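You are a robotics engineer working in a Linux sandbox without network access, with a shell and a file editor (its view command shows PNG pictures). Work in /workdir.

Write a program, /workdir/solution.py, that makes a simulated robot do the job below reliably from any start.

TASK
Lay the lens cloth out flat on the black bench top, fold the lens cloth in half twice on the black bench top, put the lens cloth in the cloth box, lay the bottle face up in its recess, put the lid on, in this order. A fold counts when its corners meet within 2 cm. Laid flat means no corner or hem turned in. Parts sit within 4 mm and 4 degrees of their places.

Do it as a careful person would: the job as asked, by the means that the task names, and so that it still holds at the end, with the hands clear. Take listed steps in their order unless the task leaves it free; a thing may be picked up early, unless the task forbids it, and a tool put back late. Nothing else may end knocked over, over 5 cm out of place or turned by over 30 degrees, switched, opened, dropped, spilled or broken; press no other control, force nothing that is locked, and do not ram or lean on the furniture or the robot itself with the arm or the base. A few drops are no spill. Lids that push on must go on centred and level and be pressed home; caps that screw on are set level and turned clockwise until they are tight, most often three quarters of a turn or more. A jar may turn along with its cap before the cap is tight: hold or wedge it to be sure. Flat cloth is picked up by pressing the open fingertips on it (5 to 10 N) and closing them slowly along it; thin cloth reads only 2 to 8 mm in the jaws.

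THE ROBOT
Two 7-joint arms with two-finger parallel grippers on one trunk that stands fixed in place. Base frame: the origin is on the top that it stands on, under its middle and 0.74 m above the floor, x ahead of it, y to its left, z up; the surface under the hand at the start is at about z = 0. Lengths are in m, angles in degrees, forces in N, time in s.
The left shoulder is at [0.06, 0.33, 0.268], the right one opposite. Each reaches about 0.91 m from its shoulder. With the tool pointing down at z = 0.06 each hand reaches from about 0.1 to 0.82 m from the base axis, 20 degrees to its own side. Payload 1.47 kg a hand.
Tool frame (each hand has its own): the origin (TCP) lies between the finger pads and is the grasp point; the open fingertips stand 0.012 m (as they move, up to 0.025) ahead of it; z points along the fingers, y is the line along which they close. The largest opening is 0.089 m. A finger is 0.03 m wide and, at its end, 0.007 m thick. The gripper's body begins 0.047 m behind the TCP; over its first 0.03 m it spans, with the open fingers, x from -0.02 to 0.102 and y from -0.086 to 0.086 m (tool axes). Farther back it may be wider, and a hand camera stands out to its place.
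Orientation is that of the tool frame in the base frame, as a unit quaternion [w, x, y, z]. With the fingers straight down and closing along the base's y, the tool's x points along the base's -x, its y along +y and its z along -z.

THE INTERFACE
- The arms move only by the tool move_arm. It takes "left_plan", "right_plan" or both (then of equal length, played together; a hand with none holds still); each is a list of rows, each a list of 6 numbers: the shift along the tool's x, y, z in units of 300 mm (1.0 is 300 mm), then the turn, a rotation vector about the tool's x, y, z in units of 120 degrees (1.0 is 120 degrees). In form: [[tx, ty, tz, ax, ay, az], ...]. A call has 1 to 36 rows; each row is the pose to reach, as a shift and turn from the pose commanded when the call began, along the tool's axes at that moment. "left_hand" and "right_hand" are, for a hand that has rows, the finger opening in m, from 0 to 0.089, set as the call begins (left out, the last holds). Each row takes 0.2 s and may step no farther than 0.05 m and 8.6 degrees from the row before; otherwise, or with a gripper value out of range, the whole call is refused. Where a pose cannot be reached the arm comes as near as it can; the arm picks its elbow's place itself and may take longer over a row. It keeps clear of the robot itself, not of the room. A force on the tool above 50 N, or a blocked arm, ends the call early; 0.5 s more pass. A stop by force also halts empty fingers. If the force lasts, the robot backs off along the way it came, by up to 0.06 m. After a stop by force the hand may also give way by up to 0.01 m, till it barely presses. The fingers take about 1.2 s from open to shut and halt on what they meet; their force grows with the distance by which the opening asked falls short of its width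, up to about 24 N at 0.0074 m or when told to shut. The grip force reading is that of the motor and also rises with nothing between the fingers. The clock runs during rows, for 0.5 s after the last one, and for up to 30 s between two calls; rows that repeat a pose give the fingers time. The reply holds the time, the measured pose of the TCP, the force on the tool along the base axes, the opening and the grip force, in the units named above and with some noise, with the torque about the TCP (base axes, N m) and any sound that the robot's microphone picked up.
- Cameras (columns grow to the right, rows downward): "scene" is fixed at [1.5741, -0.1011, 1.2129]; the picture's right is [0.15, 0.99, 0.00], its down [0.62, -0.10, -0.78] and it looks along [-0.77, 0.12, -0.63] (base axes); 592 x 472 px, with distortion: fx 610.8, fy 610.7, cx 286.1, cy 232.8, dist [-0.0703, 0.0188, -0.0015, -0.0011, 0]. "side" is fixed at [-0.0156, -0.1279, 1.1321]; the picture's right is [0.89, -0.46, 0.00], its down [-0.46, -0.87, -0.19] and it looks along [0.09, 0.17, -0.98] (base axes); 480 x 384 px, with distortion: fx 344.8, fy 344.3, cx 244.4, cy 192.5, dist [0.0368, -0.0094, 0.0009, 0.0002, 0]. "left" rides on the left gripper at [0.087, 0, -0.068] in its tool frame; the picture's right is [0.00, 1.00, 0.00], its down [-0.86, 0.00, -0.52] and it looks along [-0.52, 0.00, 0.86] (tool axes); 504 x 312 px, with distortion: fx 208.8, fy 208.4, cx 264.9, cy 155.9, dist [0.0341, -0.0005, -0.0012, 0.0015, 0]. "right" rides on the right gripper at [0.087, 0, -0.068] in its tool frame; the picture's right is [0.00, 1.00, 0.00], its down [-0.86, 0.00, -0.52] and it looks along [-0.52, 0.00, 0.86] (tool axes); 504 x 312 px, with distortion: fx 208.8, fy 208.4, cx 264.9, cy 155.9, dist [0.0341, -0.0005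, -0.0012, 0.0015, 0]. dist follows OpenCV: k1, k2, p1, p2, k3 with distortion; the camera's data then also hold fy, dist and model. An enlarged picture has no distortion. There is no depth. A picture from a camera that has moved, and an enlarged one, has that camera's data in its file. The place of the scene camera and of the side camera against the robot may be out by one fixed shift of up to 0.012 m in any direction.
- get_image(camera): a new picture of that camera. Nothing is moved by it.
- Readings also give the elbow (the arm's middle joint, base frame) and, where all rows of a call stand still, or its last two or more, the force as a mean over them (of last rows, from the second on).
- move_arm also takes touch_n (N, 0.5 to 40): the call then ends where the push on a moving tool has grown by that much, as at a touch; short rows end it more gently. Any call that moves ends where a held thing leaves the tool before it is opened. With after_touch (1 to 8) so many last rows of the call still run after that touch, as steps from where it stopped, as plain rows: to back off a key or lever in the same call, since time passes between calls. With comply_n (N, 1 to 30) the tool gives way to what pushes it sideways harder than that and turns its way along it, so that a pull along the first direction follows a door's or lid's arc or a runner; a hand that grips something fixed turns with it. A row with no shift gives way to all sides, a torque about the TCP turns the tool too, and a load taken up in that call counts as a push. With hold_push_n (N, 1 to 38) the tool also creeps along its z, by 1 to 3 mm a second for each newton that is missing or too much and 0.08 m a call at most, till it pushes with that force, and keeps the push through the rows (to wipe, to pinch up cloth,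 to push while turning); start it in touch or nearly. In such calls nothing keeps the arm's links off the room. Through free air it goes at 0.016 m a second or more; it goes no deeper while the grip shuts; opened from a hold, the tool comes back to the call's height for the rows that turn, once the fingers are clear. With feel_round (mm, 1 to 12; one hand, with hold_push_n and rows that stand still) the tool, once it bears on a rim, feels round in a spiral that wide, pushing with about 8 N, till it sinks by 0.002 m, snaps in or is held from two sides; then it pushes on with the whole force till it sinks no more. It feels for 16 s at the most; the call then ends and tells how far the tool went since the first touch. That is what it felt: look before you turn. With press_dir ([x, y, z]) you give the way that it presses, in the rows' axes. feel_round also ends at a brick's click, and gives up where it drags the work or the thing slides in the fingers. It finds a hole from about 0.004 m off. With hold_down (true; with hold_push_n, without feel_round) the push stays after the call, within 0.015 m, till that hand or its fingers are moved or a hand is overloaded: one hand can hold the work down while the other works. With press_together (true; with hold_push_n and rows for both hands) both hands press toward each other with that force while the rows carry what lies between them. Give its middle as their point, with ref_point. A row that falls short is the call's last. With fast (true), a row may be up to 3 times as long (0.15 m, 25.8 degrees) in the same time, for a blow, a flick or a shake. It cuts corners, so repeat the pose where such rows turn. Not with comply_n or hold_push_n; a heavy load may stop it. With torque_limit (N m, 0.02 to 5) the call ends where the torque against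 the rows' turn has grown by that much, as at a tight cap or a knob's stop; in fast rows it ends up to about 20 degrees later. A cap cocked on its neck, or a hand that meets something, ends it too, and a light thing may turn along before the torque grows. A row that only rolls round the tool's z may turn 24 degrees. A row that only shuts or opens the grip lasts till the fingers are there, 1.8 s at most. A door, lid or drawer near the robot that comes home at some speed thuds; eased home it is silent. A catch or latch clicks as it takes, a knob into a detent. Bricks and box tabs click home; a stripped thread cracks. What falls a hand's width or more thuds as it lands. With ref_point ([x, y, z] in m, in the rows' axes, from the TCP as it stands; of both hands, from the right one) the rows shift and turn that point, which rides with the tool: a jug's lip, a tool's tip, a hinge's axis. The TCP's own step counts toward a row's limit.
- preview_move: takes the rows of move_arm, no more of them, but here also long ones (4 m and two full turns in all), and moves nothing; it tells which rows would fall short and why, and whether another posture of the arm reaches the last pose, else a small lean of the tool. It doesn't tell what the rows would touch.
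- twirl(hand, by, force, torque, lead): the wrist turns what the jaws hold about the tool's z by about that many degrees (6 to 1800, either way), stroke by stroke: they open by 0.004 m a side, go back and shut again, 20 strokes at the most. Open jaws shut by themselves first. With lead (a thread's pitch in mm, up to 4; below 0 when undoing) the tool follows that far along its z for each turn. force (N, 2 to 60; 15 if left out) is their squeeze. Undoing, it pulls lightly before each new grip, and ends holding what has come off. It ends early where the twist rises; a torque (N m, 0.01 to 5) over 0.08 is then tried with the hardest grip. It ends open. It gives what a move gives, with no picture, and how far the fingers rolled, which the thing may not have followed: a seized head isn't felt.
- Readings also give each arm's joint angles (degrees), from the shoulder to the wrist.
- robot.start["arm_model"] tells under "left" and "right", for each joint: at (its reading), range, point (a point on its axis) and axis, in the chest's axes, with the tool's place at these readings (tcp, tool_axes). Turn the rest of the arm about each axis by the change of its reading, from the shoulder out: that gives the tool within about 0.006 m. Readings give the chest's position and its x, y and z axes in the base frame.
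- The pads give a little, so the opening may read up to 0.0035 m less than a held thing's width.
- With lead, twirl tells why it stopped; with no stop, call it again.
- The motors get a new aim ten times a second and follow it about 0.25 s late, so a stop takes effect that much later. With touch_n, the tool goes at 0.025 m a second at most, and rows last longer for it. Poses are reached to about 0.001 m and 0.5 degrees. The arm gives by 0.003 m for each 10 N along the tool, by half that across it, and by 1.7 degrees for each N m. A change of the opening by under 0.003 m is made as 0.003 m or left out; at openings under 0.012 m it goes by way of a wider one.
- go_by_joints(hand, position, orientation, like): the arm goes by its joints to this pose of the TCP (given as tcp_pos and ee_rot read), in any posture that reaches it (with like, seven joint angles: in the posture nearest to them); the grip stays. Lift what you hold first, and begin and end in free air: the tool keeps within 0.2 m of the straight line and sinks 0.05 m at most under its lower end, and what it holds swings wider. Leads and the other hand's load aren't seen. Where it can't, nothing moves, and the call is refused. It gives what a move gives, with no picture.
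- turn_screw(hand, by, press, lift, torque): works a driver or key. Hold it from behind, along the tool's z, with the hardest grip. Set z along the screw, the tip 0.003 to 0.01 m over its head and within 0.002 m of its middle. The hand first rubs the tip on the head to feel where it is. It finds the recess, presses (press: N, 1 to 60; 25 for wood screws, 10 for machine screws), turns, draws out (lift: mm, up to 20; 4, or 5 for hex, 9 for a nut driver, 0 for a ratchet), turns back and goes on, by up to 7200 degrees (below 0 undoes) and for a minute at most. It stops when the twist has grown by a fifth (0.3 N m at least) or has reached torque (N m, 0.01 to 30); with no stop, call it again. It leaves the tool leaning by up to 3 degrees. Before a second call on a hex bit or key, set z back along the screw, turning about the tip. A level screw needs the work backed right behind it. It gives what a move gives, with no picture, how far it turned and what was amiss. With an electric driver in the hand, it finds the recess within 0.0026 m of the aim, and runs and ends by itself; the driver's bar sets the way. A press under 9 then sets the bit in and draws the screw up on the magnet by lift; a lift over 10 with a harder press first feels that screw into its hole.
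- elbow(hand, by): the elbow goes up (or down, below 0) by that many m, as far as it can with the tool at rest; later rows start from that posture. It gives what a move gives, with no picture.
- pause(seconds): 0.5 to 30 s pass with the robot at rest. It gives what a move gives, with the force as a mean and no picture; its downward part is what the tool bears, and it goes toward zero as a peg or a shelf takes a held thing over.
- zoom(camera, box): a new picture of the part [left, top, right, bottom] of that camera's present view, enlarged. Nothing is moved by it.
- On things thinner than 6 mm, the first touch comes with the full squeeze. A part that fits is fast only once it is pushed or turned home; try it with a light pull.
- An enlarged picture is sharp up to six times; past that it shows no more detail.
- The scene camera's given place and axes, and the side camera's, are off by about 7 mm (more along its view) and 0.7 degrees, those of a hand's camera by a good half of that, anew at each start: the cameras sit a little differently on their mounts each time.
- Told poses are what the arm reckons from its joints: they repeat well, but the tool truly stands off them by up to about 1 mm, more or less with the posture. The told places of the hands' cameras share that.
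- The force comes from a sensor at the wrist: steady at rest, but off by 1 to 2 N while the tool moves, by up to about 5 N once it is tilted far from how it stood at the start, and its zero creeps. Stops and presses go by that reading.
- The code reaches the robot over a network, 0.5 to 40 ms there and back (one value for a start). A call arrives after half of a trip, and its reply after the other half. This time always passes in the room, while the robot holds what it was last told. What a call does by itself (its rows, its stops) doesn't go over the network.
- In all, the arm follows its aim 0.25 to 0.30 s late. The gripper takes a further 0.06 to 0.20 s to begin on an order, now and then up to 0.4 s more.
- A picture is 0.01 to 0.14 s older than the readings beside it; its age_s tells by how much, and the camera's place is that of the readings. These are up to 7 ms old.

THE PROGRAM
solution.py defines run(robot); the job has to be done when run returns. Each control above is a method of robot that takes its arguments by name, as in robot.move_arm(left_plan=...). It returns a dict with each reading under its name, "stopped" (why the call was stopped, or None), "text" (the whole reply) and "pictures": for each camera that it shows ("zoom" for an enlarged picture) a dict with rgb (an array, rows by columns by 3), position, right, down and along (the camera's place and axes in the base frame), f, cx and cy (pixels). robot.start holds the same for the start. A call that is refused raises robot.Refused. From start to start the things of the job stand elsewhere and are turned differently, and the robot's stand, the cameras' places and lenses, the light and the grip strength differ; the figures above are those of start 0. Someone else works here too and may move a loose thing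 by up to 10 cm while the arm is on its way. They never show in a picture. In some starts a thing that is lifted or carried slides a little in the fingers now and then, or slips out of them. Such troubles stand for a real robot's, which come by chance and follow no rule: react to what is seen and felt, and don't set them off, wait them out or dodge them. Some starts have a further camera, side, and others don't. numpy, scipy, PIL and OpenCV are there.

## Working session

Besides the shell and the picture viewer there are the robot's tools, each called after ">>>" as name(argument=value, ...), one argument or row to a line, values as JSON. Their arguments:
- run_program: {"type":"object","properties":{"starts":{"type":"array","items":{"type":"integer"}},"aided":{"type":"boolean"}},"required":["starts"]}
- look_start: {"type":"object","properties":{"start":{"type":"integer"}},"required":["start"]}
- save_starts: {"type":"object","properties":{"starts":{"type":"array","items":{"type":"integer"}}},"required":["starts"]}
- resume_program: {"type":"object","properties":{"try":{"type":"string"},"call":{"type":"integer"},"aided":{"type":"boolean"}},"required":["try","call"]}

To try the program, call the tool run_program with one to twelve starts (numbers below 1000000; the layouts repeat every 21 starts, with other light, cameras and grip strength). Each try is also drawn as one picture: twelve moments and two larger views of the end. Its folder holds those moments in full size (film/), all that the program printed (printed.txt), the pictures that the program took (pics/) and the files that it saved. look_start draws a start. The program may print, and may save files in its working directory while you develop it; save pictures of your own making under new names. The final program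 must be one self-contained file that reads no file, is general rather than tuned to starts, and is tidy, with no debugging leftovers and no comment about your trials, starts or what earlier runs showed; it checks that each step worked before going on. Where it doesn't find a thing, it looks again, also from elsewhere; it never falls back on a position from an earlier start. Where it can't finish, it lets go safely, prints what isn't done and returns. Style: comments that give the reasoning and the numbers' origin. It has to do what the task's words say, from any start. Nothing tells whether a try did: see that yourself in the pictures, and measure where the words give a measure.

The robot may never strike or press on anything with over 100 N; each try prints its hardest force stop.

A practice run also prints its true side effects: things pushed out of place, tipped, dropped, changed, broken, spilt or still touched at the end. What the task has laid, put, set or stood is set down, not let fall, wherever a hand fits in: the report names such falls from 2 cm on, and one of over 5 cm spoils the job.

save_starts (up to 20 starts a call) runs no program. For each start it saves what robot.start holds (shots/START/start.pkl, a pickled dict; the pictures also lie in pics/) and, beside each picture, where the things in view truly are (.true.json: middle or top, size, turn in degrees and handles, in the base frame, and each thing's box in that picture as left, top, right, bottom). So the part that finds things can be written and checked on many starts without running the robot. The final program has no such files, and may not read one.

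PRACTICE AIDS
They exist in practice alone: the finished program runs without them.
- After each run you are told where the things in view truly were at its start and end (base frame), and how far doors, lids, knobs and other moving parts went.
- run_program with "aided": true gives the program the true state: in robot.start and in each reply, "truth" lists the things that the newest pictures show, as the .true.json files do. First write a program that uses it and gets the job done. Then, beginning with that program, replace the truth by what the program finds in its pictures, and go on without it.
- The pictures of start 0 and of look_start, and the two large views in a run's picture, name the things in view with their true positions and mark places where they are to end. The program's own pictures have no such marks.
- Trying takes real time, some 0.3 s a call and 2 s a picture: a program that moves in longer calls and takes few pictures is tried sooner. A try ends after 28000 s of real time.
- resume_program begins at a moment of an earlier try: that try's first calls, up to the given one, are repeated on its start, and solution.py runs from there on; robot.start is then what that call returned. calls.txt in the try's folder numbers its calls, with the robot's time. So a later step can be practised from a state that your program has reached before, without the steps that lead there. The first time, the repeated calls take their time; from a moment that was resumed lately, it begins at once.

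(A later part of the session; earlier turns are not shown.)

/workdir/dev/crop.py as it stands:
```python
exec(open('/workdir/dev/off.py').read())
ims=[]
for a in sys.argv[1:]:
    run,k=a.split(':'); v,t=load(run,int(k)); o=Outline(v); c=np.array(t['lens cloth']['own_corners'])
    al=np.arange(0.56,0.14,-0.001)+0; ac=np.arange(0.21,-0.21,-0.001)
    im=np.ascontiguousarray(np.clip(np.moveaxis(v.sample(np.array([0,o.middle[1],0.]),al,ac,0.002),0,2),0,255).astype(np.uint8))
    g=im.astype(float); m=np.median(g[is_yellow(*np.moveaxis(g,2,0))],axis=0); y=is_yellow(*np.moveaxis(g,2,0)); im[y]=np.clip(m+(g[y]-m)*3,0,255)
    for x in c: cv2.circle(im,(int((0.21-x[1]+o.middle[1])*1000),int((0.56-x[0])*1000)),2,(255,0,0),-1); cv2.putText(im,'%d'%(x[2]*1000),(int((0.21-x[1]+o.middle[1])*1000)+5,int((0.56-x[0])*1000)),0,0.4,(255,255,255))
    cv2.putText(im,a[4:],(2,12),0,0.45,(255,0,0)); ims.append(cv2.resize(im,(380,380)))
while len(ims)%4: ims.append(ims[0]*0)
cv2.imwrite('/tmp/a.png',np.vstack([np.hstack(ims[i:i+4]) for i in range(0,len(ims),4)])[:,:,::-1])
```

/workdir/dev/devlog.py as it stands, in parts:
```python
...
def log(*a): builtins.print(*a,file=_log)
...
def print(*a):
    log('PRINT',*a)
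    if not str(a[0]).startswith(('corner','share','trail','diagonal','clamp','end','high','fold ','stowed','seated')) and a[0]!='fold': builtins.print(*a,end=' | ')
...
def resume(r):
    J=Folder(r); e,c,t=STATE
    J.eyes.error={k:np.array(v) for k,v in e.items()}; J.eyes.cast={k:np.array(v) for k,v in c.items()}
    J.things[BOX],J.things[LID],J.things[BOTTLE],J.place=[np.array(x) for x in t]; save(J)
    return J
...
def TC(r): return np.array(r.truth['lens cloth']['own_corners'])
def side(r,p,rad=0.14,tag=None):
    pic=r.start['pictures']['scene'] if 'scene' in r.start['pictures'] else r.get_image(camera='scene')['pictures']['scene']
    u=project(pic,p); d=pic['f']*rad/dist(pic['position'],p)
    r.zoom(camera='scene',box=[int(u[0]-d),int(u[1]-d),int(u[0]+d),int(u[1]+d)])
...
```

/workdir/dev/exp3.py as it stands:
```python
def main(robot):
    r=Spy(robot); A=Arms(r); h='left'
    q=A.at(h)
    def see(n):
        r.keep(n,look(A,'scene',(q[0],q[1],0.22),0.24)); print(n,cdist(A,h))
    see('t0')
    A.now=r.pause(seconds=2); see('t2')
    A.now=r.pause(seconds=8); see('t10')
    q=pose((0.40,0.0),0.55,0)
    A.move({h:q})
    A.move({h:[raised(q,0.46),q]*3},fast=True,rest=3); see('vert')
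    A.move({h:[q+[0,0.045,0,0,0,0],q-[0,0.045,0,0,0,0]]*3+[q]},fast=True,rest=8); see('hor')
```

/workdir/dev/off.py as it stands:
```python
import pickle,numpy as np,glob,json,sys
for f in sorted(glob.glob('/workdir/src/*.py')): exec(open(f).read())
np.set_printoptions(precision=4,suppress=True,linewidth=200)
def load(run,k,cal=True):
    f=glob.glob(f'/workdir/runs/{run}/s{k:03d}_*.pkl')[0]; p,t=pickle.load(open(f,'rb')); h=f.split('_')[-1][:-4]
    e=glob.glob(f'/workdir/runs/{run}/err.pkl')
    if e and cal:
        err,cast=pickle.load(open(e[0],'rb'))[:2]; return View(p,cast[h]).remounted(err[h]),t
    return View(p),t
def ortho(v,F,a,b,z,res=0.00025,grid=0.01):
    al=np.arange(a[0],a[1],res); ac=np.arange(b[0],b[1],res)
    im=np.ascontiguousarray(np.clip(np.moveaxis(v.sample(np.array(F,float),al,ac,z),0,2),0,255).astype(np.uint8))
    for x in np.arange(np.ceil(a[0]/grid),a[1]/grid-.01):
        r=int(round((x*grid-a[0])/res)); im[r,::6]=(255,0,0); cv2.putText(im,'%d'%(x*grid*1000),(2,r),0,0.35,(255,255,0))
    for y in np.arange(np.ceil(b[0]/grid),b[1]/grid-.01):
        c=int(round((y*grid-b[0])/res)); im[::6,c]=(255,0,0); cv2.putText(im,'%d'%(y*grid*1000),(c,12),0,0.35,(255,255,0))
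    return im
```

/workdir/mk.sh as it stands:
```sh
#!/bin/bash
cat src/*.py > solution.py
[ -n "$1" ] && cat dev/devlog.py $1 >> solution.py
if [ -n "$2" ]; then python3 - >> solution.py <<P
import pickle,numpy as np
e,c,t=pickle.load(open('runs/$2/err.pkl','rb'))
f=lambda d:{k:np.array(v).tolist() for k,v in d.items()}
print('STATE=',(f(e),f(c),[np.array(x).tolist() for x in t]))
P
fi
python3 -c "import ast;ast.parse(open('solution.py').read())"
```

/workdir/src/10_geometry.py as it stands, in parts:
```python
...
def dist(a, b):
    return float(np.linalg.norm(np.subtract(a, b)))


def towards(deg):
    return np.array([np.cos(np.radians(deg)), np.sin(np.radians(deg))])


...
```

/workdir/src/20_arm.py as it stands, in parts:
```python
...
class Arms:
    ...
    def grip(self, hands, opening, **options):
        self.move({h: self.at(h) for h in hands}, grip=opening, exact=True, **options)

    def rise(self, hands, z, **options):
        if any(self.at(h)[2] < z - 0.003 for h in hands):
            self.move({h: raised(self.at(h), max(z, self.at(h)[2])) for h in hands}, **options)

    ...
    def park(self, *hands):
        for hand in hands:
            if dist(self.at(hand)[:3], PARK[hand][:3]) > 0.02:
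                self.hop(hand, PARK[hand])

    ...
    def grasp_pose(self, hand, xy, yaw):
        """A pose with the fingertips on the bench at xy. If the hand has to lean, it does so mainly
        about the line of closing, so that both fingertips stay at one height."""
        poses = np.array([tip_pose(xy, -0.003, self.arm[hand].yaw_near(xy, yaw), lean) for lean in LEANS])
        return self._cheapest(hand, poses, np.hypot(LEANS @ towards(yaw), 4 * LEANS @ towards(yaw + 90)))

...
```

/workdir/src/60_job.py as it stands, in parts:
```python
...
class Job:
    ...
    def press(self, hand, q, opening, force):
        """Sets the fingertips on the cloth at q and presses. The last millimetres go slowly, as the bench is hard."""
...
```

```bash
cd /workdir && for f in c1 c2 c3 c4 c5 g1; do echo "== $f"; cat dev/$f.py | cut -c1-200; done; grep -n -i -E "iron|pause" dev/exp3.py dev/f2.py dev/lib7.py; grep -n "^\[#185 \|^\[#187 \|^\[#164 " runs/063_start70/log.txt; sed -n 180,190p runs/063_start70/calls.txt | cut -c1-150
```

```text
== c1
def main(r):
    J=resume(r); A=J.arms; E=J.eyes; h='left'; A.park('right')
    def look(tag):
        c=TC(r)[3] if 'lens cloth' in r.truth else np.array([0.484,0.183,0])
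        E.look(h,c[:2],0.17,0.06,45); stack(r,tag); return TC(r)[3][:2]
    c=look('start'); inw=-135
    xy=c+0.008*towards(inw)
    J.press(h,A.grasp_pose(h,xy,inw+90),0.0,15); A.grip([h],0.0,rest=15,hold_push_n=15); A.rise([h],0.1)
    c=look('press tip')
    xy=c+0.025*towards(inw)
    J.press(h,A.grasp_pose(h,xy,inw+90),0.0,15); A.grip([h],0.0,rest=15,hold_push_n=15); A.rise([h],0.1)
    c=look('press 25')
    # ironing with the other hand holding
    J.press('right',A.grasp_pose('right',c+0.2*towards(inw),0),0.05,10)
    xy=c+0.06*towards(inw)
    J.press(h,A.grasp_pose(h,xy,inw+90),0.0,3); A.move({h:shifted(A.at(h),-0.075*towards(inw))},step=0.006,exact=True,hold_push_n=3); A.rise([h],0.1)
    A.rise(['right'],0.1); A.park('right')
    c=look('iron')
== c2
def main(r):
    J=resume(r); A=J.arms; E=J.eyes
    A.park('left'); f=J.see_cloth('right').fit(CLOTH,CLOTH)[0]; print(f)
    r0=A.rise
    def rise(h,z,**k):
        r0(h,z,**k)
        if z>0.18: A.grip(HANDS,0.,rest=5); side(r,np.array([0.35,0.03,0.1]),0.22); stack(r,'hang'); print(A.opening('left'),A.opening('right'))
    A.rise=rise
    J.first_fold(f+[0,0.004,0]); A.rise=r0
    J.see_fold(CLOTH); stack(r,'f1'); A.park('right')
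    c=TC(r)
    for k in (3,0):
        for yaw,lean in ((-90,0),(90,0),(90,30)):
            q=pose(c[k][:2],0,yaw,(0,lean)); rot=rotation(q); ray=rot.apply([-np.sin(np.radians(25)),0,np.cos(np.radians(25))])
            q[:3]=np.r_[c[k][:2],0]-ray*0.17-rot.apply(CAMERA)
            try:
                A.hop('left',q); A.grip(['left'],0.089); E.snap('left',np.r_[c[k][:2],0],0.05)
            except Trouble as t: print(t)
== c3
def T(r,tag,p=(0.35,0,0.03)): side(r,np.array(p),0.2); stack(r,tag)
def main(r):
    J=resume(r); A=J.arms; E=J.eyes
    A.park('right'); T(r,'start'); c=TC(r)[3]
    o=0.022; by=BENCH_FRONT+o-c[0]-0.006
    J.slide('left',np.array([0.42,0.033]),np.array([by,0])); T(r,'out'); c=TC(r)[3]
    q=pose((BENCH_FRONT+0.012,c[1]-0.008),0.07,90)
    A.move({'left':[raised(q,0.12),q]},grip=0.0,rest=4); A.move({'left':raised(q,0.005)},step=0.01); T(r,'down',(0.52,c[1],0))
    A.move({'left':[shifted(raised(q,0.005),[0.025,0]),shifted(raised(q,0.12),[0.025,0])]}); T(r,'up',(0.52,c[1],0))
    J.slide('left',np.array([0.28,0.033]),np.array([-by,0])); T(r,'back')
    A.park('left'); frame=J.see_cloth('right').fit(CLOTH,CLOTH)[0]
    arms=A; line = wrap(frame[2], 90)
    spots = {h: (frame[:2] + (HALF - 0.02) * SIDE[h] * towards(line), line) for h in HANDS}
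    J.park()
    for h in ("right", "left"): arms.hop(h, raised(arms.grasp_pose(h, *spots[h]), 0.12))
    J.pinch(spots, 0.04)
    half = dist(arms.at("left")[:2], arms.at("right")[:2]) / 2
    def pair(along, z): return {h: pose((BENCH_FRONT - 0.012 - HALF + half * SIDE[h], J.lane - along), z) for h in HANDS}
    def go(*course,**k): arms.move({h: [pair(along, z)[h] for along, z in course] for h in HANDS}, step=0.025,**k)
    H=HALF
    for name,start,course in (('std',-H/2-0.05,[(-H/2-0.015,H-0.01),(H/2-0.075,0.05),(H/2-0.015,0.034)]),
                        ('drag',-H/2-0.09,[(-H/2-0.055,H-0.01),(H/2-0.105,0.05),(H/2-0.015,0.034)]),
                        ('flat',-H/2-0.09,[(-H/2-0.05,H),(H/2-0.08,0.09),(H/2-0.015,0.034)])):
        arms.rise(HANDS, HALF + 0.04, step=0.02); go((start,H+0.03),rest=3); T(r,'hang')
        go(*course); T(r,name)
    arms.grip(HANDS, 0.014); T(r,'open')
    arms.move({h:[shifted(raised(arms.at(h),0.045),[0,-0.01]),shifted(raised(arms.at(h),0.12),[0,-0.01])] for h in HANDS}); T(r,'free')
== c4
def T(r,tag,p=(0.35,0,0.03)): side(r,np.array(p),0.2); stack(r,tag)
def spread2(J,r,var):
    A=J.arms; A.park('left'); o=J.see_cloth('right'); F=o.fit(CLOTH,CLOTH); stack(r,'flat'); print((F.gaps*1e3).round())
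    far=sorted(F.corners,key=lambda c:-c[0])[:2]; K=dict(zip(HANDS,sorted(far,key=lambda c:-c[1])))
    J.park(); yaws={}
    for h in HANDS:
        turn,bite,opening,lean=var[h]; inward=bearing(F.frame[:2]-K[h]); xy=K[h]+bite*towards(inward)
        yaw=inward+180 if turn==90 else J._closing_yaw(h,xy,inward)+turn*SIDE[h]
        A.hop(h,raised(A.grasp_pose(h,xy,yaw),0.12)); ok=J.pinch({h:(xy,yaw)},opening); print(h,ok,A.opening(h))
        yaws[h]=A.at(h)[3]+wrap(-SIDE[h]*135-inward)
    x,y=J.place
    def pair(half, ahead=0.05, z=0.345, out=0):
        lean = np.clip((0.06 - ahead) * 700 * z, 0, 42)
        if out: return {h: tip_pose((x + ahead, y + half * SIDE[h]), z-TIPS_DOWN+0.00015*var[h][3], yaws[h], var[h][3]*towards(30*SIDE[h]) if var[h][3] else (lean,0)) for h in HANDS}
        return {h: pose((x + ahead, y + half * SIDE[h]), z, yaws[h], (lean, 0)) for h in HANDS}
    A.move({h:[raised(A.at(h),0.09),pair(0.12,0.08,0.2)[h],pair(0.115)[h]] for h in HANDS})
    half=J.stretch(pair,0.115,0.155); print('half',half)
    def go(*stops,**k): A.move({h:[pair(half,*s)[h] for s in stops] for h in HANDS},**k)
    go((-0.175, 0.335), step=0.025, rest=4)
    go((-0.15, 0.305), (-0.02,0.17,1),(0.10, 0.05,1), (0.125, 0.032,1), step=0.035)
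    A.grip(HANDS,0.06); A.rise(HANDS,0.12)
def main(r):
    J=resume(r); A=J.arms
    for var in VARS: spread2(J,r,var)
    A.park('left'); o=J.see_cloth('right'); F=o.fit(CLOTH,CLOTH); stack(r,'flat'); print((F.gaps*1e3).round())
VARS=[dict(left=(90,0.022,0.05,0),right=(90,0.022,0.05,0)),dict(left=(90,0.018,0.05,0),right=(90,0.03,0.05,0)),dict(left=(90,0.022,0.05,40),right=(90,0.022,0.05,40))]
== c5
def soft(J,h,q,opening,force):
    A=J.arms; z=touch_height(q,opening)
    if dist(A.at(h)[:2],q[:2])>0.05: A.hop(h,A.arm[h].eased(raised(q,0.12)))
    A.move({h:[raised(q,0.06),raised(q,z+0.02)]},grip=opening,rest=3)
    A.move({h:raised(q,z+0.005)},exact=True,step=0.01)
    A.move({h:raised(q,z-0.004)},exact=True,step=0.0015,touch_n=2)
    A.grip([h],opening,rest=1,hold_push_n=force)
def main(r):
    J=resume(r); A=J.arms; E=J.eyes; h='left'; A.park('right'); inw=-135
    c0=np.array([0.484,0.183])
    def look(tag):
        E.look(h,c0,0.17,0.06,45); c=TC(r); print(tag,'#%d'%r.n,(c[3]*1000).round(),'| ')
        u=unit(c[1][:2]-c[3][:2]); hh=min(c[3,2]-0.001,0.0219)
        return c[3][:2]-u*(0.022-np.sqrt(0.022**2-hh**2))
    def knead(c,depth,seq,force=5):
        xy=c+depth*towards(inw); q=A.grasp_pose(h,xy,J._closing_yaw(h,xy,inw))
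        soft(J,h,q,seq[0],force)
        for o in seq[1:]:
            J._squeeze([h],o,hold_push_n=force); print('w%.1f'%(A.opening(h)*1e3))
        A.rise([h],0.1)
    def curl(c):
        xy=c+0.014*towards(inw); J.pinch({h:(xy,J._closing_yaw(h,xy,inw))},0.04); print('pinch w%.1f'%(A.opening(h)*1e3))
        A.move({h:raised(shifted(A.at(h),-0.012*towards(inw)),0.032)}); J.wipe_off({h:inw+180})
    c=look('start')
    for seq in ((0.012,0.038,0.02,0.05),(0.012,0.038,0.012,0.05),(0.012,0.038,0.0,0.05)):
        knead(c,0.023,seq); c=look('knead%d'%(seq[2]*1e3))
    for i in range(4):
        curl(c); c=look('curl')
        knead(c,0.023,(0.012,0.038,0.012,0.05)); c=look('knead12')
== g1
def press(J,h,q,f,w=0.0,**k):
    A=J.arms; z=touch_height(q,w)
    A.move({h:[raised(q,0.06),raised(q,z+0.008)]},grip=w,rest=2); A.move({h:raised(q,z-0.006)},exact=True,touch_n=2)
    A.grip([h],w,rest=2,hold_push_n=f,**k)
def rep(r,tag):
    c=TC(r); print(tag,'#%d'%r.n,'z',(c[:,2]*1000).round().astype(int),'sides',[int(1000*dist(c[i,:2],c[(i+1)%4,:2])) for i in range(4)],'diag',[int(1000*dist(c[i,:2],c[i+2,:2])) for i in range(2)],'t
def iron(J,corner,out,f=3,first=0.06,last=0.012):
    A=J.arms; h='left' if towards(out)[1]>0 else 'right'; g=other(h); u=towards(out)
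    yaw=J._closing_yaw(h,corner,out+180)
    qs=[A.arm[h].eased(pose(corner+t*u,TIPS_DOWN,A.arm[h].yaw_near(corner,yaw))) for t in (-first,last)]
    q=np.r_[qs[0][:4],qs[1][4:]]; A.park(g); A.hop(h,A.arm[h].eased(raised(q,0.12))); A.grip([h],0.0)
    for d in (0.24,0.30,0.36):
        try: a=A.grasp_pose(g,corner-d*u,TIPS_DOWN,A.arm[g].heading(corner-d*u)); A.hop(g,A.arm[g].eased(raised(a,0.12))); break
        except Trouble as t: print(t)
    press(J,g,a,10,0.03,hold_down=True)
    press(J,h,q,f)
    A.move({h:shifted(A.at(h),(first+last)*u)},step=0.012,exact=True,hold_push_n=f)
    A.rise(HANDS,0.12)
def rep(r,tag):
    c=TC(r); m=(c[0,:2]+c[2,:2])/2
    print(tag,'#%d'%r.n,'z',(c[:,2]*1000).round().astype(int),[int(1000*dist(c[i,:2],c[(i+1)%4,:2])) for i in range(4)],'d02',int(1000*dist(c[0,:2],c[2,:2])),'s',[int(222.7-1000*dist(c[i,:2],m)) for i
def main(r):
    J=resume(r); A=J.arms; E=J.eyes
    J.park(); o=J.see_cloth('right'); rep(r,'state'); f,stray,gaps=o.fit(CLOTH,CLOTH)
    K=corners_of(f,CLOTH,CLOTH); K=K[np.argsort(-K[:,0])[:2]]; K=K[np.argsort(-K[:,1])]
    c={h:o.farthest(bearing(k-f[:2]),k-0.01*unit(k-f[:2])) for h,k in zip(HANDS,K)}
    print(c)
    J.spread(c,1,0.10)
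    J.park(); o=J.see_cloth('right'); rep(r,'after'); print(o.fit(CLOTH,CLOTH))
dev/exp3.py:7:    A.now=r.pause(seconds=2); see('t2')
dev/exp3.py:8:    A.now=r.pause(seconds=8); see('t10')
dev/f2.py:7:def iron(J,corner,out,f=3,first=0.06,last=0.012):
dev/lib7.py:7:def iron(J,corner,out,f=3,first=0.06,last=0.012):
375:[#164 285s real 614] zoom {'camera': 'right', 'box': [185, 43, 345, 203]}
434:[#185 330s real 716] zoom {'camera': 'right', 'box': [135, 0, 393, 251]}
444:[#187 332s real 718] zoom {'camera': 'right', 'box': [212, 69, 317, 174]}
180 322.5 s move_arm
181 324.4 s move_arm
182 326.6 s go_by_joints
183 328.1 s go_by_joints
184 329.9 s move_arm
185 329.9 s zoom
186 331.9 s go_by_joints
187 332.0 s zoom
188 333.5 s go_by_joints
189 333.5 s zoom
190 337.1 s go_by_joints
```

```bash
cd /workdir && cat > dev/c6.py <<'E'
def main(r):
    J=resume(r); A=J.arms; E=J.eyes; h='right'; A.park('left')
    def look(tag,c,profile=True):
        E.look(h,c,0.2,0.05,-45); T=TC(r); print(tag,'#%d'%r.n,(T[:2]*1000).round().astype(int).tolist(),'|')
        if profile:
            A.park(h); side(r,np.r_[c,0.0],0.06)
        return T[0][:2]
    c=np.array([0.502,-0.02]); c=look('start',c)
    for d,T in ((0.008,3),(0.008,90),(0.028,90)):
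        xy=c+d*towards(-135)
        J.press(h,A.grasp_pose(h,xy,-45),0.0,15); A.grip([h],0.0,rest=2,hold_push_n=15,hold_down=True)
        for k in range(max(1,T//30)): A.now=r.pause(seconds=min(T,30))
        A.rise([h],0.1); look('press %g %g'%(d,T),c)
E
./mk.sh dev/c6.py 063_start70; sed -n 434,436p runs/063_start70/log.txt
```

```text
[#185 330s real 716] zoom {'camera': 'right', 'box': [135, 0, 393, 251]}
   cloth [[0.502, -0.028, 0.014], [0.496, -0.034, 0.01], [0.185, -0.027, 0.001], [0.192, -0.023, 0.003]] 0.51 top 0.015
STATE 185 0.51
```

>>> resume_program(
  try="063_start70",
  call=187,
  aided=true,
)

```text
start 70: the program ran to its end; ended at 565 s after 56 calls; force stops 0; side effects: none; picture: runs/064_start70/film.png
truly, at the start (base frame, m): lens cloth middle [0.247, -0.172, 0.018], its own corners [[0.288, -0.225, 0.001], [0.217, -0.185, 0.002], [0.144, -0.077, 0.001], [0.309, -0.113, 0.001]], 23% lying open; black bench top top [0.165, -0.17, 0.0], turned 90.0 degrees; cloth box top [0.343, 0.18, 0.004], turned 90.0 degrees; cleaner bottle middle [0.08, -0.568, 0.014], turned -36.0 degrees; box lid middle [0.346, -0.543, 0.019], turned 18.0 degrees; cloth box middle [0.305, 0.18, 0.025], turned 90.0 degrees; red tape gun middle [0.302, -1.043, 0.029], turned -175.0 degrees
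truly, at the end (base frame, m): lens cloth middle [0.431, -0.112, 0.01], its own corners [[0.504, -0.169, 0.008], [0.301, -0.043, 0.001], [0.456, -0.227, 0.011], [0.45, -0.087, 0.004]], 33% lying open; black bench top top [0.165, -0.17, 0.0], turned 90.0 degrees; cloth box top [0.343, 0.18, 0.004], turned 90.0 degrees; cleaner bottle middle [0.08, -0.568, 0.014], turned -36.0 degrees; box lid middle [0.346, -0.543, 0.019], turned 18.0 degrees; yellow test lead middle [0.373, 0.586, 0.003]; yellow lead plug middle [0.253, 0.564, 0.006], turned 90.0 degrees; yellow lead plug middle [0.253, 0.608, 0.006], turned 90.0 degrees; white test lead middle [0.373, 0.696, 0.003]; white lead plug middle [0.253, 0.674, 0.006], turned 90.0 degrees; cloth box middle [0.305, 0.18, 0.025], turned 90.0 degrees; white lead plug middle [0.253, 0.718, 0.006], turned 90.0 degrees
start #4 [[496, -176, 24], [302, -42, 1]] | | press 0.008 3 #19 [[506, -169, 19], [301, -43, 1]] | | press 0.008 90 #36 [[502, -170, 8], [301, -43, 1]] | | press 0.028 90 #53 [[504, -169, 8], [301, -43, 1]] | |
```

```bash
cd /workdir; ls runs/064_start70/*.png; python3 - <<'E'
import cv2,glob,numpy as np
fs=sorted(glob.glob('/workdir/runs/064_start70/s*.png'))
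ims=[cv2.resize(cv2.imread(f),(380,380)) for f in fs]
for im,f in zip(ims,fs): cv2.putText(im,f.split('/')[-1],(2,14),0,0.5,(0,0,255))
while len(ims)%4: ims.append(ims[0]*0)
cv2.imwrite('/tmp/a.png',np.vstack([np.hstack(ims[i:i+4]) for i in range(0,len(ims),4)]))
E
cat runs/064_start70/printed.txt | head; head -20 runs/064_start70/log.txt | cut -c1-200
```

```text
runs/064_start70/film.png
runs/064_start70/s004_right.png
runs/064_start70/s007_scene.png
runs/064_start70/s019_right.png
runs/064_start70/s022_scene.png
runs/064_start70/s036_right.png
runs/064_start70/s039_scene.png
runs/064_start70/s053_right.png
runs/064_start70/s056_scene.png
start #4 [[496, -176, 24], [302, -42, 1]] | | press 0.008 3 #19 [[506, -169, 19], [301, -43, 1]] | | press 0.008 90 #36 [[502, -170, 8], [301, -43, 1]] | | press 0.028 90 #53 [[504, -169, 8], [301, -43, 1]] | | [#1 0s real 1] get_image {'camera': 'left'}
[#2 0s real 1] get_image {'camera': 'right'}
[#3 322s real 3] go_by_joints {}
     right [  0.47    0.012   0.109 -45.044 -11.872  11.893] F [-0.2, -0.2, -0.2] w 0.0884 0.2 j [43, 20, 1, 111, -23, 50, 105]
[#4 322s real 4] zoom {'camera': 'right', 'box': [212, 69, 317, 175]}
   cloth [[0.496, -0.176, 0.024], [0.302, -0.042, 0.001], [0.459, -0.228, 0.011], [0.449, -0.088, 0.004]] 0.31 top 0.045
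PRINT start #4 [[496, -176, 24], [302, -42, 1]] |
[#5 325s real 10] go_by_joints {}
     right [ 0.419 -0.45   0.259 -0.    -0.115 -0.115] F [0.2, -0.4, -0.5] w 0.0884 0.1 j [-15, -18, -2, 130, 0, 68, -17]
[#6 325s real 11] get_image {'camera': 'scene'}
[#7 325s real 12] zoom {'camera': 'scene', 'box': [407, 232, 446, 270]}
   cloth [[0.496, -0.176, 0.024], [0.302, -0.042, 0.001], [0.459, -0.228, 0.011], [0.449, -0.088, 0.004]] 0.31 top 0.045
[#8 327s real 17] go_by_joints {}
     right [  0.49   -0.181   0.12  -45.134  -0.106   0.044] F [0.3, 0.0, 0.0] w 0.0884 0.0 j [9, 5, 9, 129, -1, 44, 65]
[#9 329s real 24] move_arm {'right_plan': 6, 'right_hand': 0.0}
     right [  0.49   -0.182   0.046 -44.922   0.424  -0.175] F [-0.6, -0.2, 0.2] w 0.0015 26.3 j [16, 15, 2, 131, 0, 33, 64]
[#10 330s real 33] move_arm {'right_plan': 1, 'touch_n': 2}
     right [  0.49   -0.182   0.037 -44.922  -0.256  -0.018] F [0.3, 0.1, 0.6] w 0.0015 26.6 j [16, 16, 2, 132, -1, 31, 64]
   !! ["stopped in row 1 (right hand): the force on the tool changed by as much as was asked; the commanded pose now lies on the row's line, as far along as the tool got"]
[#11 333s real 43] move_arm {'right_plan': 11, 'touch_n': 2}
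```

View /tmp/a.png

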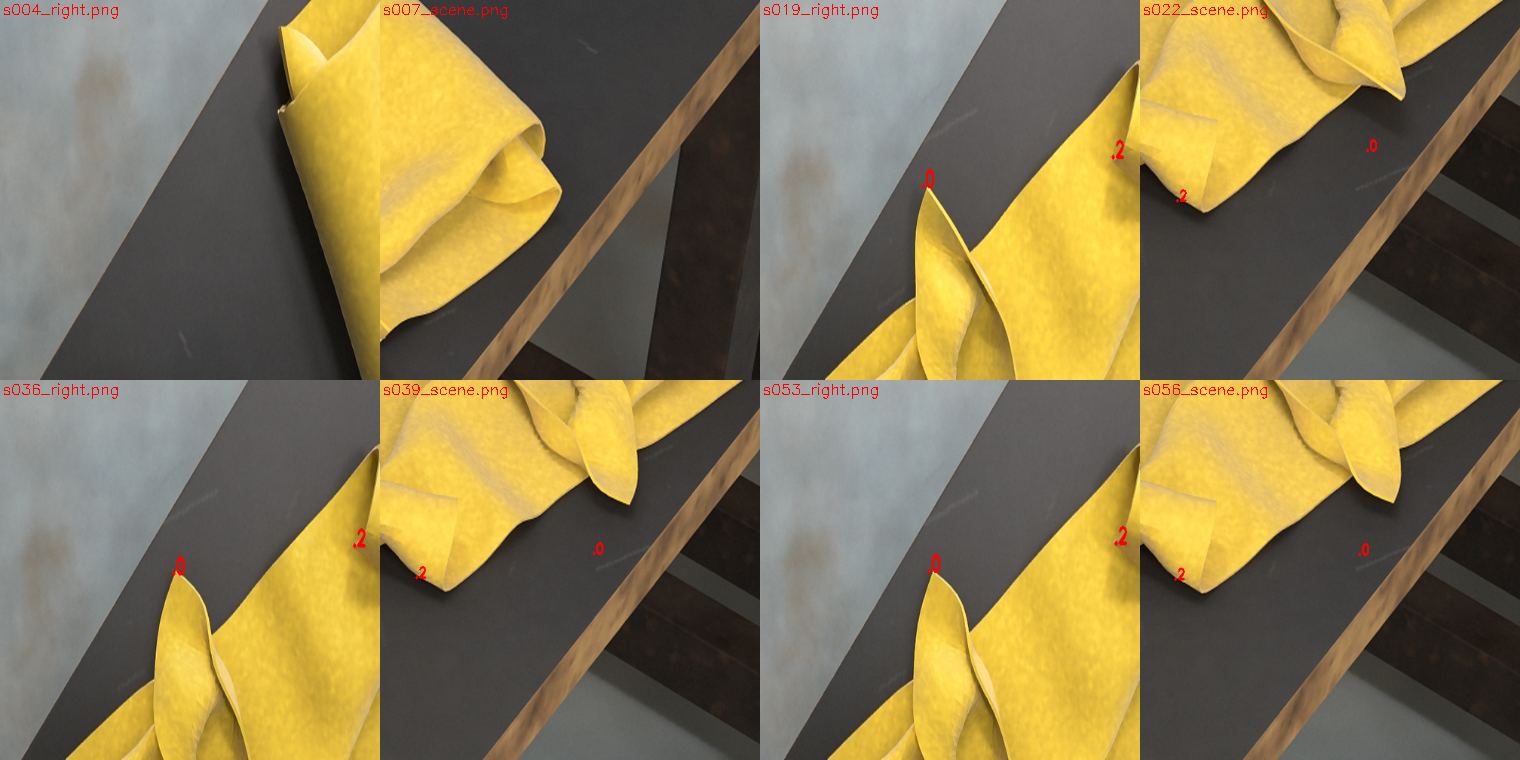

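```bash
cd /workdir && python3 dev/crop.py $(for s in 66 67 68 69 70 71 72 73; do echo 063_start$s:$(grep -m1 "^STATE" runs/063_start$s/log.txt | awk '{print $2}'); done)
```

```text
(no output)
```

View /tmp/a.png

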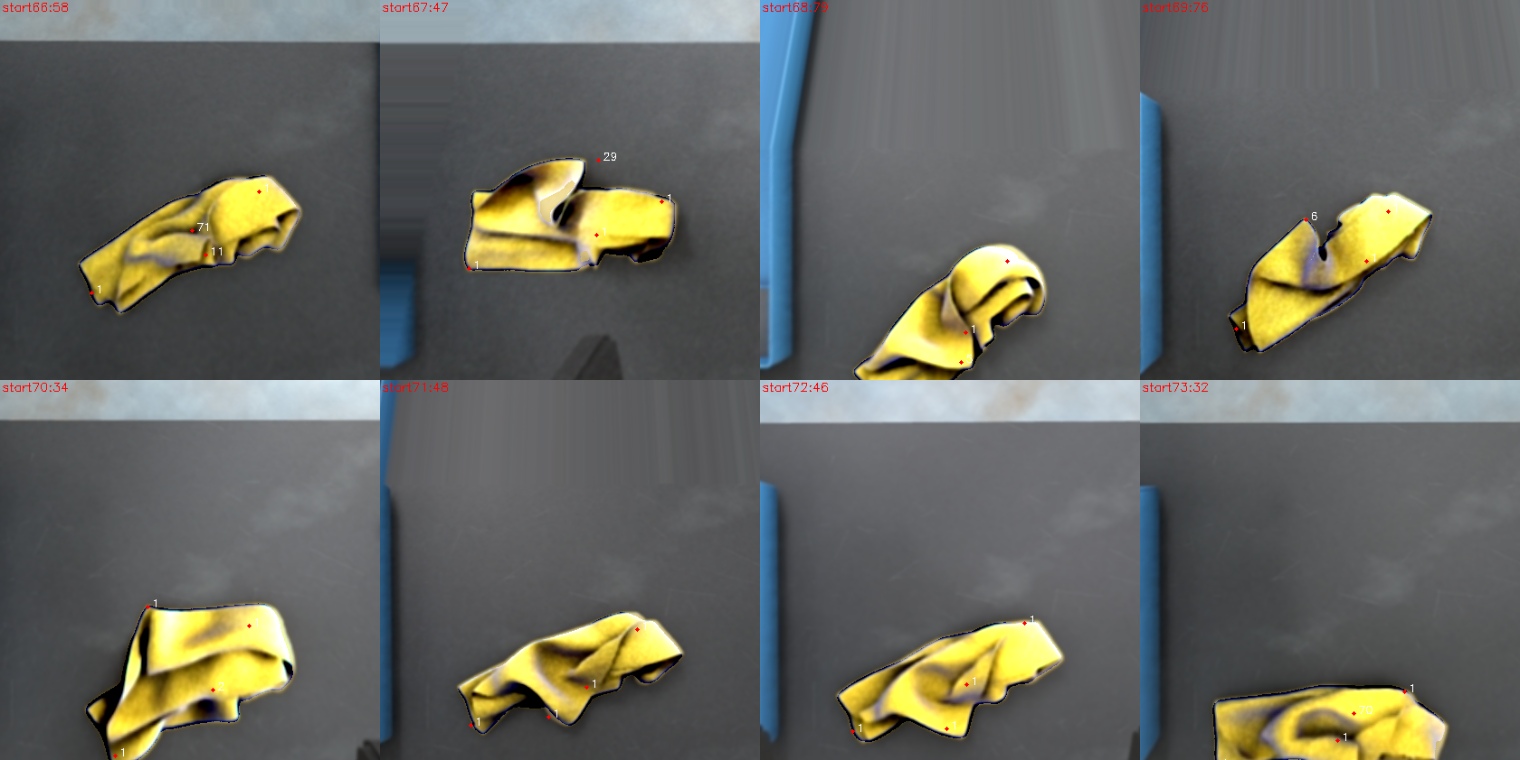

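```bash
cd /workdir && cat > dev/t43.py <<'E'
exec(open('/workdir/dev/off.py').read())
import re,os
for run in sorted(sum([glob.glob('runs/%s_start*'%a) for a in sys.argv[1:]],[])):
    run=run[5:]; L=open(f'runs/{run}/log.txt').read().split('\n'); st=[int(l.split()[1]) for l in L if l.startswith('STATE')]
    for n,l in enumerate(L):
        if l.startswith('BEGIN first_fold'):
            k=int(l.split()[2]); ks=[max(x for x in st if x<=k)]+[x for x in st if x>k][:2]; out=[]
            cs=[m for m in L[:n] if m.startswith('PRINT corner')][-4:]; way=[m for m in L[:n] if m.startswith('PRINT way')]
            for i,kk in enumerate(ks):
                v,t=load(run,kk); c=np.array(t['lens cloth']['own_corners'])
                if i==0: o=sorted(range(4),key=lambda j:(c[j,0]<c[:,0].mean(),c[j,1]<c[:,1].mean()))
                out.append('%s top%2d'%(str((c[o,2]*1e3).round().astype(int).tolist()).ljust(16),t['lens cloth']['top_z']*1e3))
                if i==0:
                    P=[[float(x) for x in re.findall(r'-?\d+\.?\d*',m)] for m in cs]
                    sh=[min(P,key=lambda p:dist(p[:2],c[j,:2]))[2] for j in o]
            print(run[4:],k,'n%d'%len(way),way[-1][10:].ljust(5),o,'short',str([int(s) for s in sh]).ljust(16),' | '.join(out))
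E
python3 dev/t43.py 060 062 063
```

```text
Traceback (most recent call last):
  File "/workdir/dev/t43.py", line 15, in <module>
    sh=[min(P,key=lambda p:dist(p[:2],c[j,:2]))[2] for j in o]
        ~~~^^^^^^^^^^^^^^^^^^^^^^^^^^^^^^^^^^^^
ValueError: min() iterable argument is empty
```

```bash
cd /workdir && python3 dev/t43.py 062 063
```

```text
start54 179 n1 1 -70 [3, 0, 2, 1] short [7, 6, 7, 3]     [1, 3, 1, 1]     top10 | [8, 1, 1, 1]     top19 | [14, 3, 1, 3]    top19
start55 286 n2 1 8   [3, 0, 2, 1] short [5, 5, 7, 3]     [7, 1, 1, 1]     top12 | [9, 9, 1, 1]     top14 | [15, 13, 1, 3]   top27
start57 283 n1 1 -10 [3, 0, 2, 1] short [2, 5, 4, 3]     [1, 6, 1, 3]     top 8 | [2, 1, 1, 1]     top16 | [9, 3, 3, 6]     top26
start58 333 n2 1 1   [1, 2, 0, 3] short [6, 7, 5, 8]     [1, 1, 3, 15]    top15 | [2, 1, 8, 1]     top13 | [-24, -24, 8, 1] top13
start60 229 n1 1 70  [0, 3, 1, 2] short [2, 5, 7, 8]     [1, 1, 9, 8]     top 9 | [5, 5, 10, 1]    top16 | [8, 10, 1, 4]    top21
start60 639 n3 -1 -91 [2, 1, 3, 0] short [0, 7, 11, 10]   [1, 1, 1, 1]     top10 | [10, 4, 3, 4]    top14 | [20, 14, 9, 7]   top20
start61 218 n1 1 -81 [1, 2, 0, 3] short [9, 5, 5, 5]     [12, 1, 1, 1]    top12 | [16, 5, 5, 4]    top16 | [18, 11, -28, -18] top24
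start62 341 n3 1 89  [1, 2, 0, 3] short [7, 3, 6, 4]     [6, 1, 10, 4]    top10 | [9, 8, 17, 1]    top17 | [11, 9, 1, 3]    top24
start63 159 n1 1 -85 [1, 2, 0, 3] short [6, 5, 3, 6]     [6, 1, 4, 1]     top 9 | [10, 3, 5, 1]    top15 | [10, 6, 1, 3]    top24
start64 217 n1 1 -82 [1, 2, 0, 3] short [5, 4, 3, 5]     [6, 5, 1, 3]     top 9 | [9, 1, 2, 1]     top14 | [11, 1, 1, 3]    top26
start65 342 n5 1 0   [2, 3, 1, 0] short [4, 0, 7, 3]     [1, 1, 10, 1]    top10 | [2, 1, 14, 1]    top14 | [8, 6, 1, 5]     top18
start66 293 n3 1 1   [0, 3, 1, 2] short [0, 7, 12, 6]    [2, 1, 1, 6]     top12 | [3, 8, 1, 1]     top17 | [19, 15, 9, 4]   top23
start67 436 n2 1 -1  [3, 2, 0, 1] short [2, 3, 6, 8]     [6, 7, 5, 1]     top14 | [5, 1, 5, 3]     top20 | [16, 1, 2, 4]    top23
start67 937 n4 1 0   [3, 0, 2, 1] short [7, 4, 5, 7]     [1, 4, 1, 1]     top10 | [5, 5, 3, 2]     top15
start68 490 n3 1 0   [1, 0, 2, 3] short [5, 4, 5, 4]     [11, 1, 8, 3]    top11 | [17, 8, 11, 3]   top17 | [17, 12, 1, 3]   top20
start69 202 n1 1 -1  [1, 2, 0, 3] short [7, 3, 2, 3]     [1, 5, 1, 1]     top 8 | [3, 1, 3, 1]     top13 | [5, 3, 1, 3]     top26
start70 164 n1 1 1   [0, 1, 3, 2] short [2, 7, 4, 4]     [1, 1, 1, 1]     top 8 | [14, 10, 3, 1]   top15 | [25, 18, 1, 2]   top25
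start71 397 n3 1 -1  [2, 3, 1, 0] short [3, 9, 5, 2]     [1, 1, 1, 1]     top10 | [18, 14, 2, 1]   top20 | [25, 15, 4, 6]   top25
start72 187 n1 1 -1  [3, 2, 0, 1] short [9, 3, 4, 3]     [1, 4, 1, 1]     top13 | [2, 1, 2, 1]     top13 | [5, 3, 1, 3]     top14
start73 302 n1 1 0   [3, 2, 0, 1] short [8, 3, 7, 7]     [1, 2, 3, 1]     top12 | [2, 1, 6, 4]     top15 | [9, 4, 1, 3]     top23
start73 767 n4 1 1   [2, 1, 3, 0] short [5, 3, 9, 6]     [1, 1, 1, 1]     top11 | [14, 12, 5, 10]  top15 | [24, 23, 6, 5]   top28
start75 385 n3 1 -1  [3, 2, 0, 1] short [9, 5, 6, 4]     [1, 12, 2, 6]    top14 | [1, 1, 11, 4]    top16 | [1, 1, 11, 4]    top16
start75 816 n10 1 -1  [1, 0, 2, 3] short [2, 4, 6, 9]     [6, 7, 11, 1]    top11 | [6, 1, 21, 10]   top21 | [18, 11, 1, 3]   top26
start76 183 n1 -1 1  [1, 2, 0, 3] short [6, 2, 10, 6]    [10, 1, 10, 6]   top10 | [11, 4, 21, 6]   top21 | [19, 14, 1, 9]   top22
```

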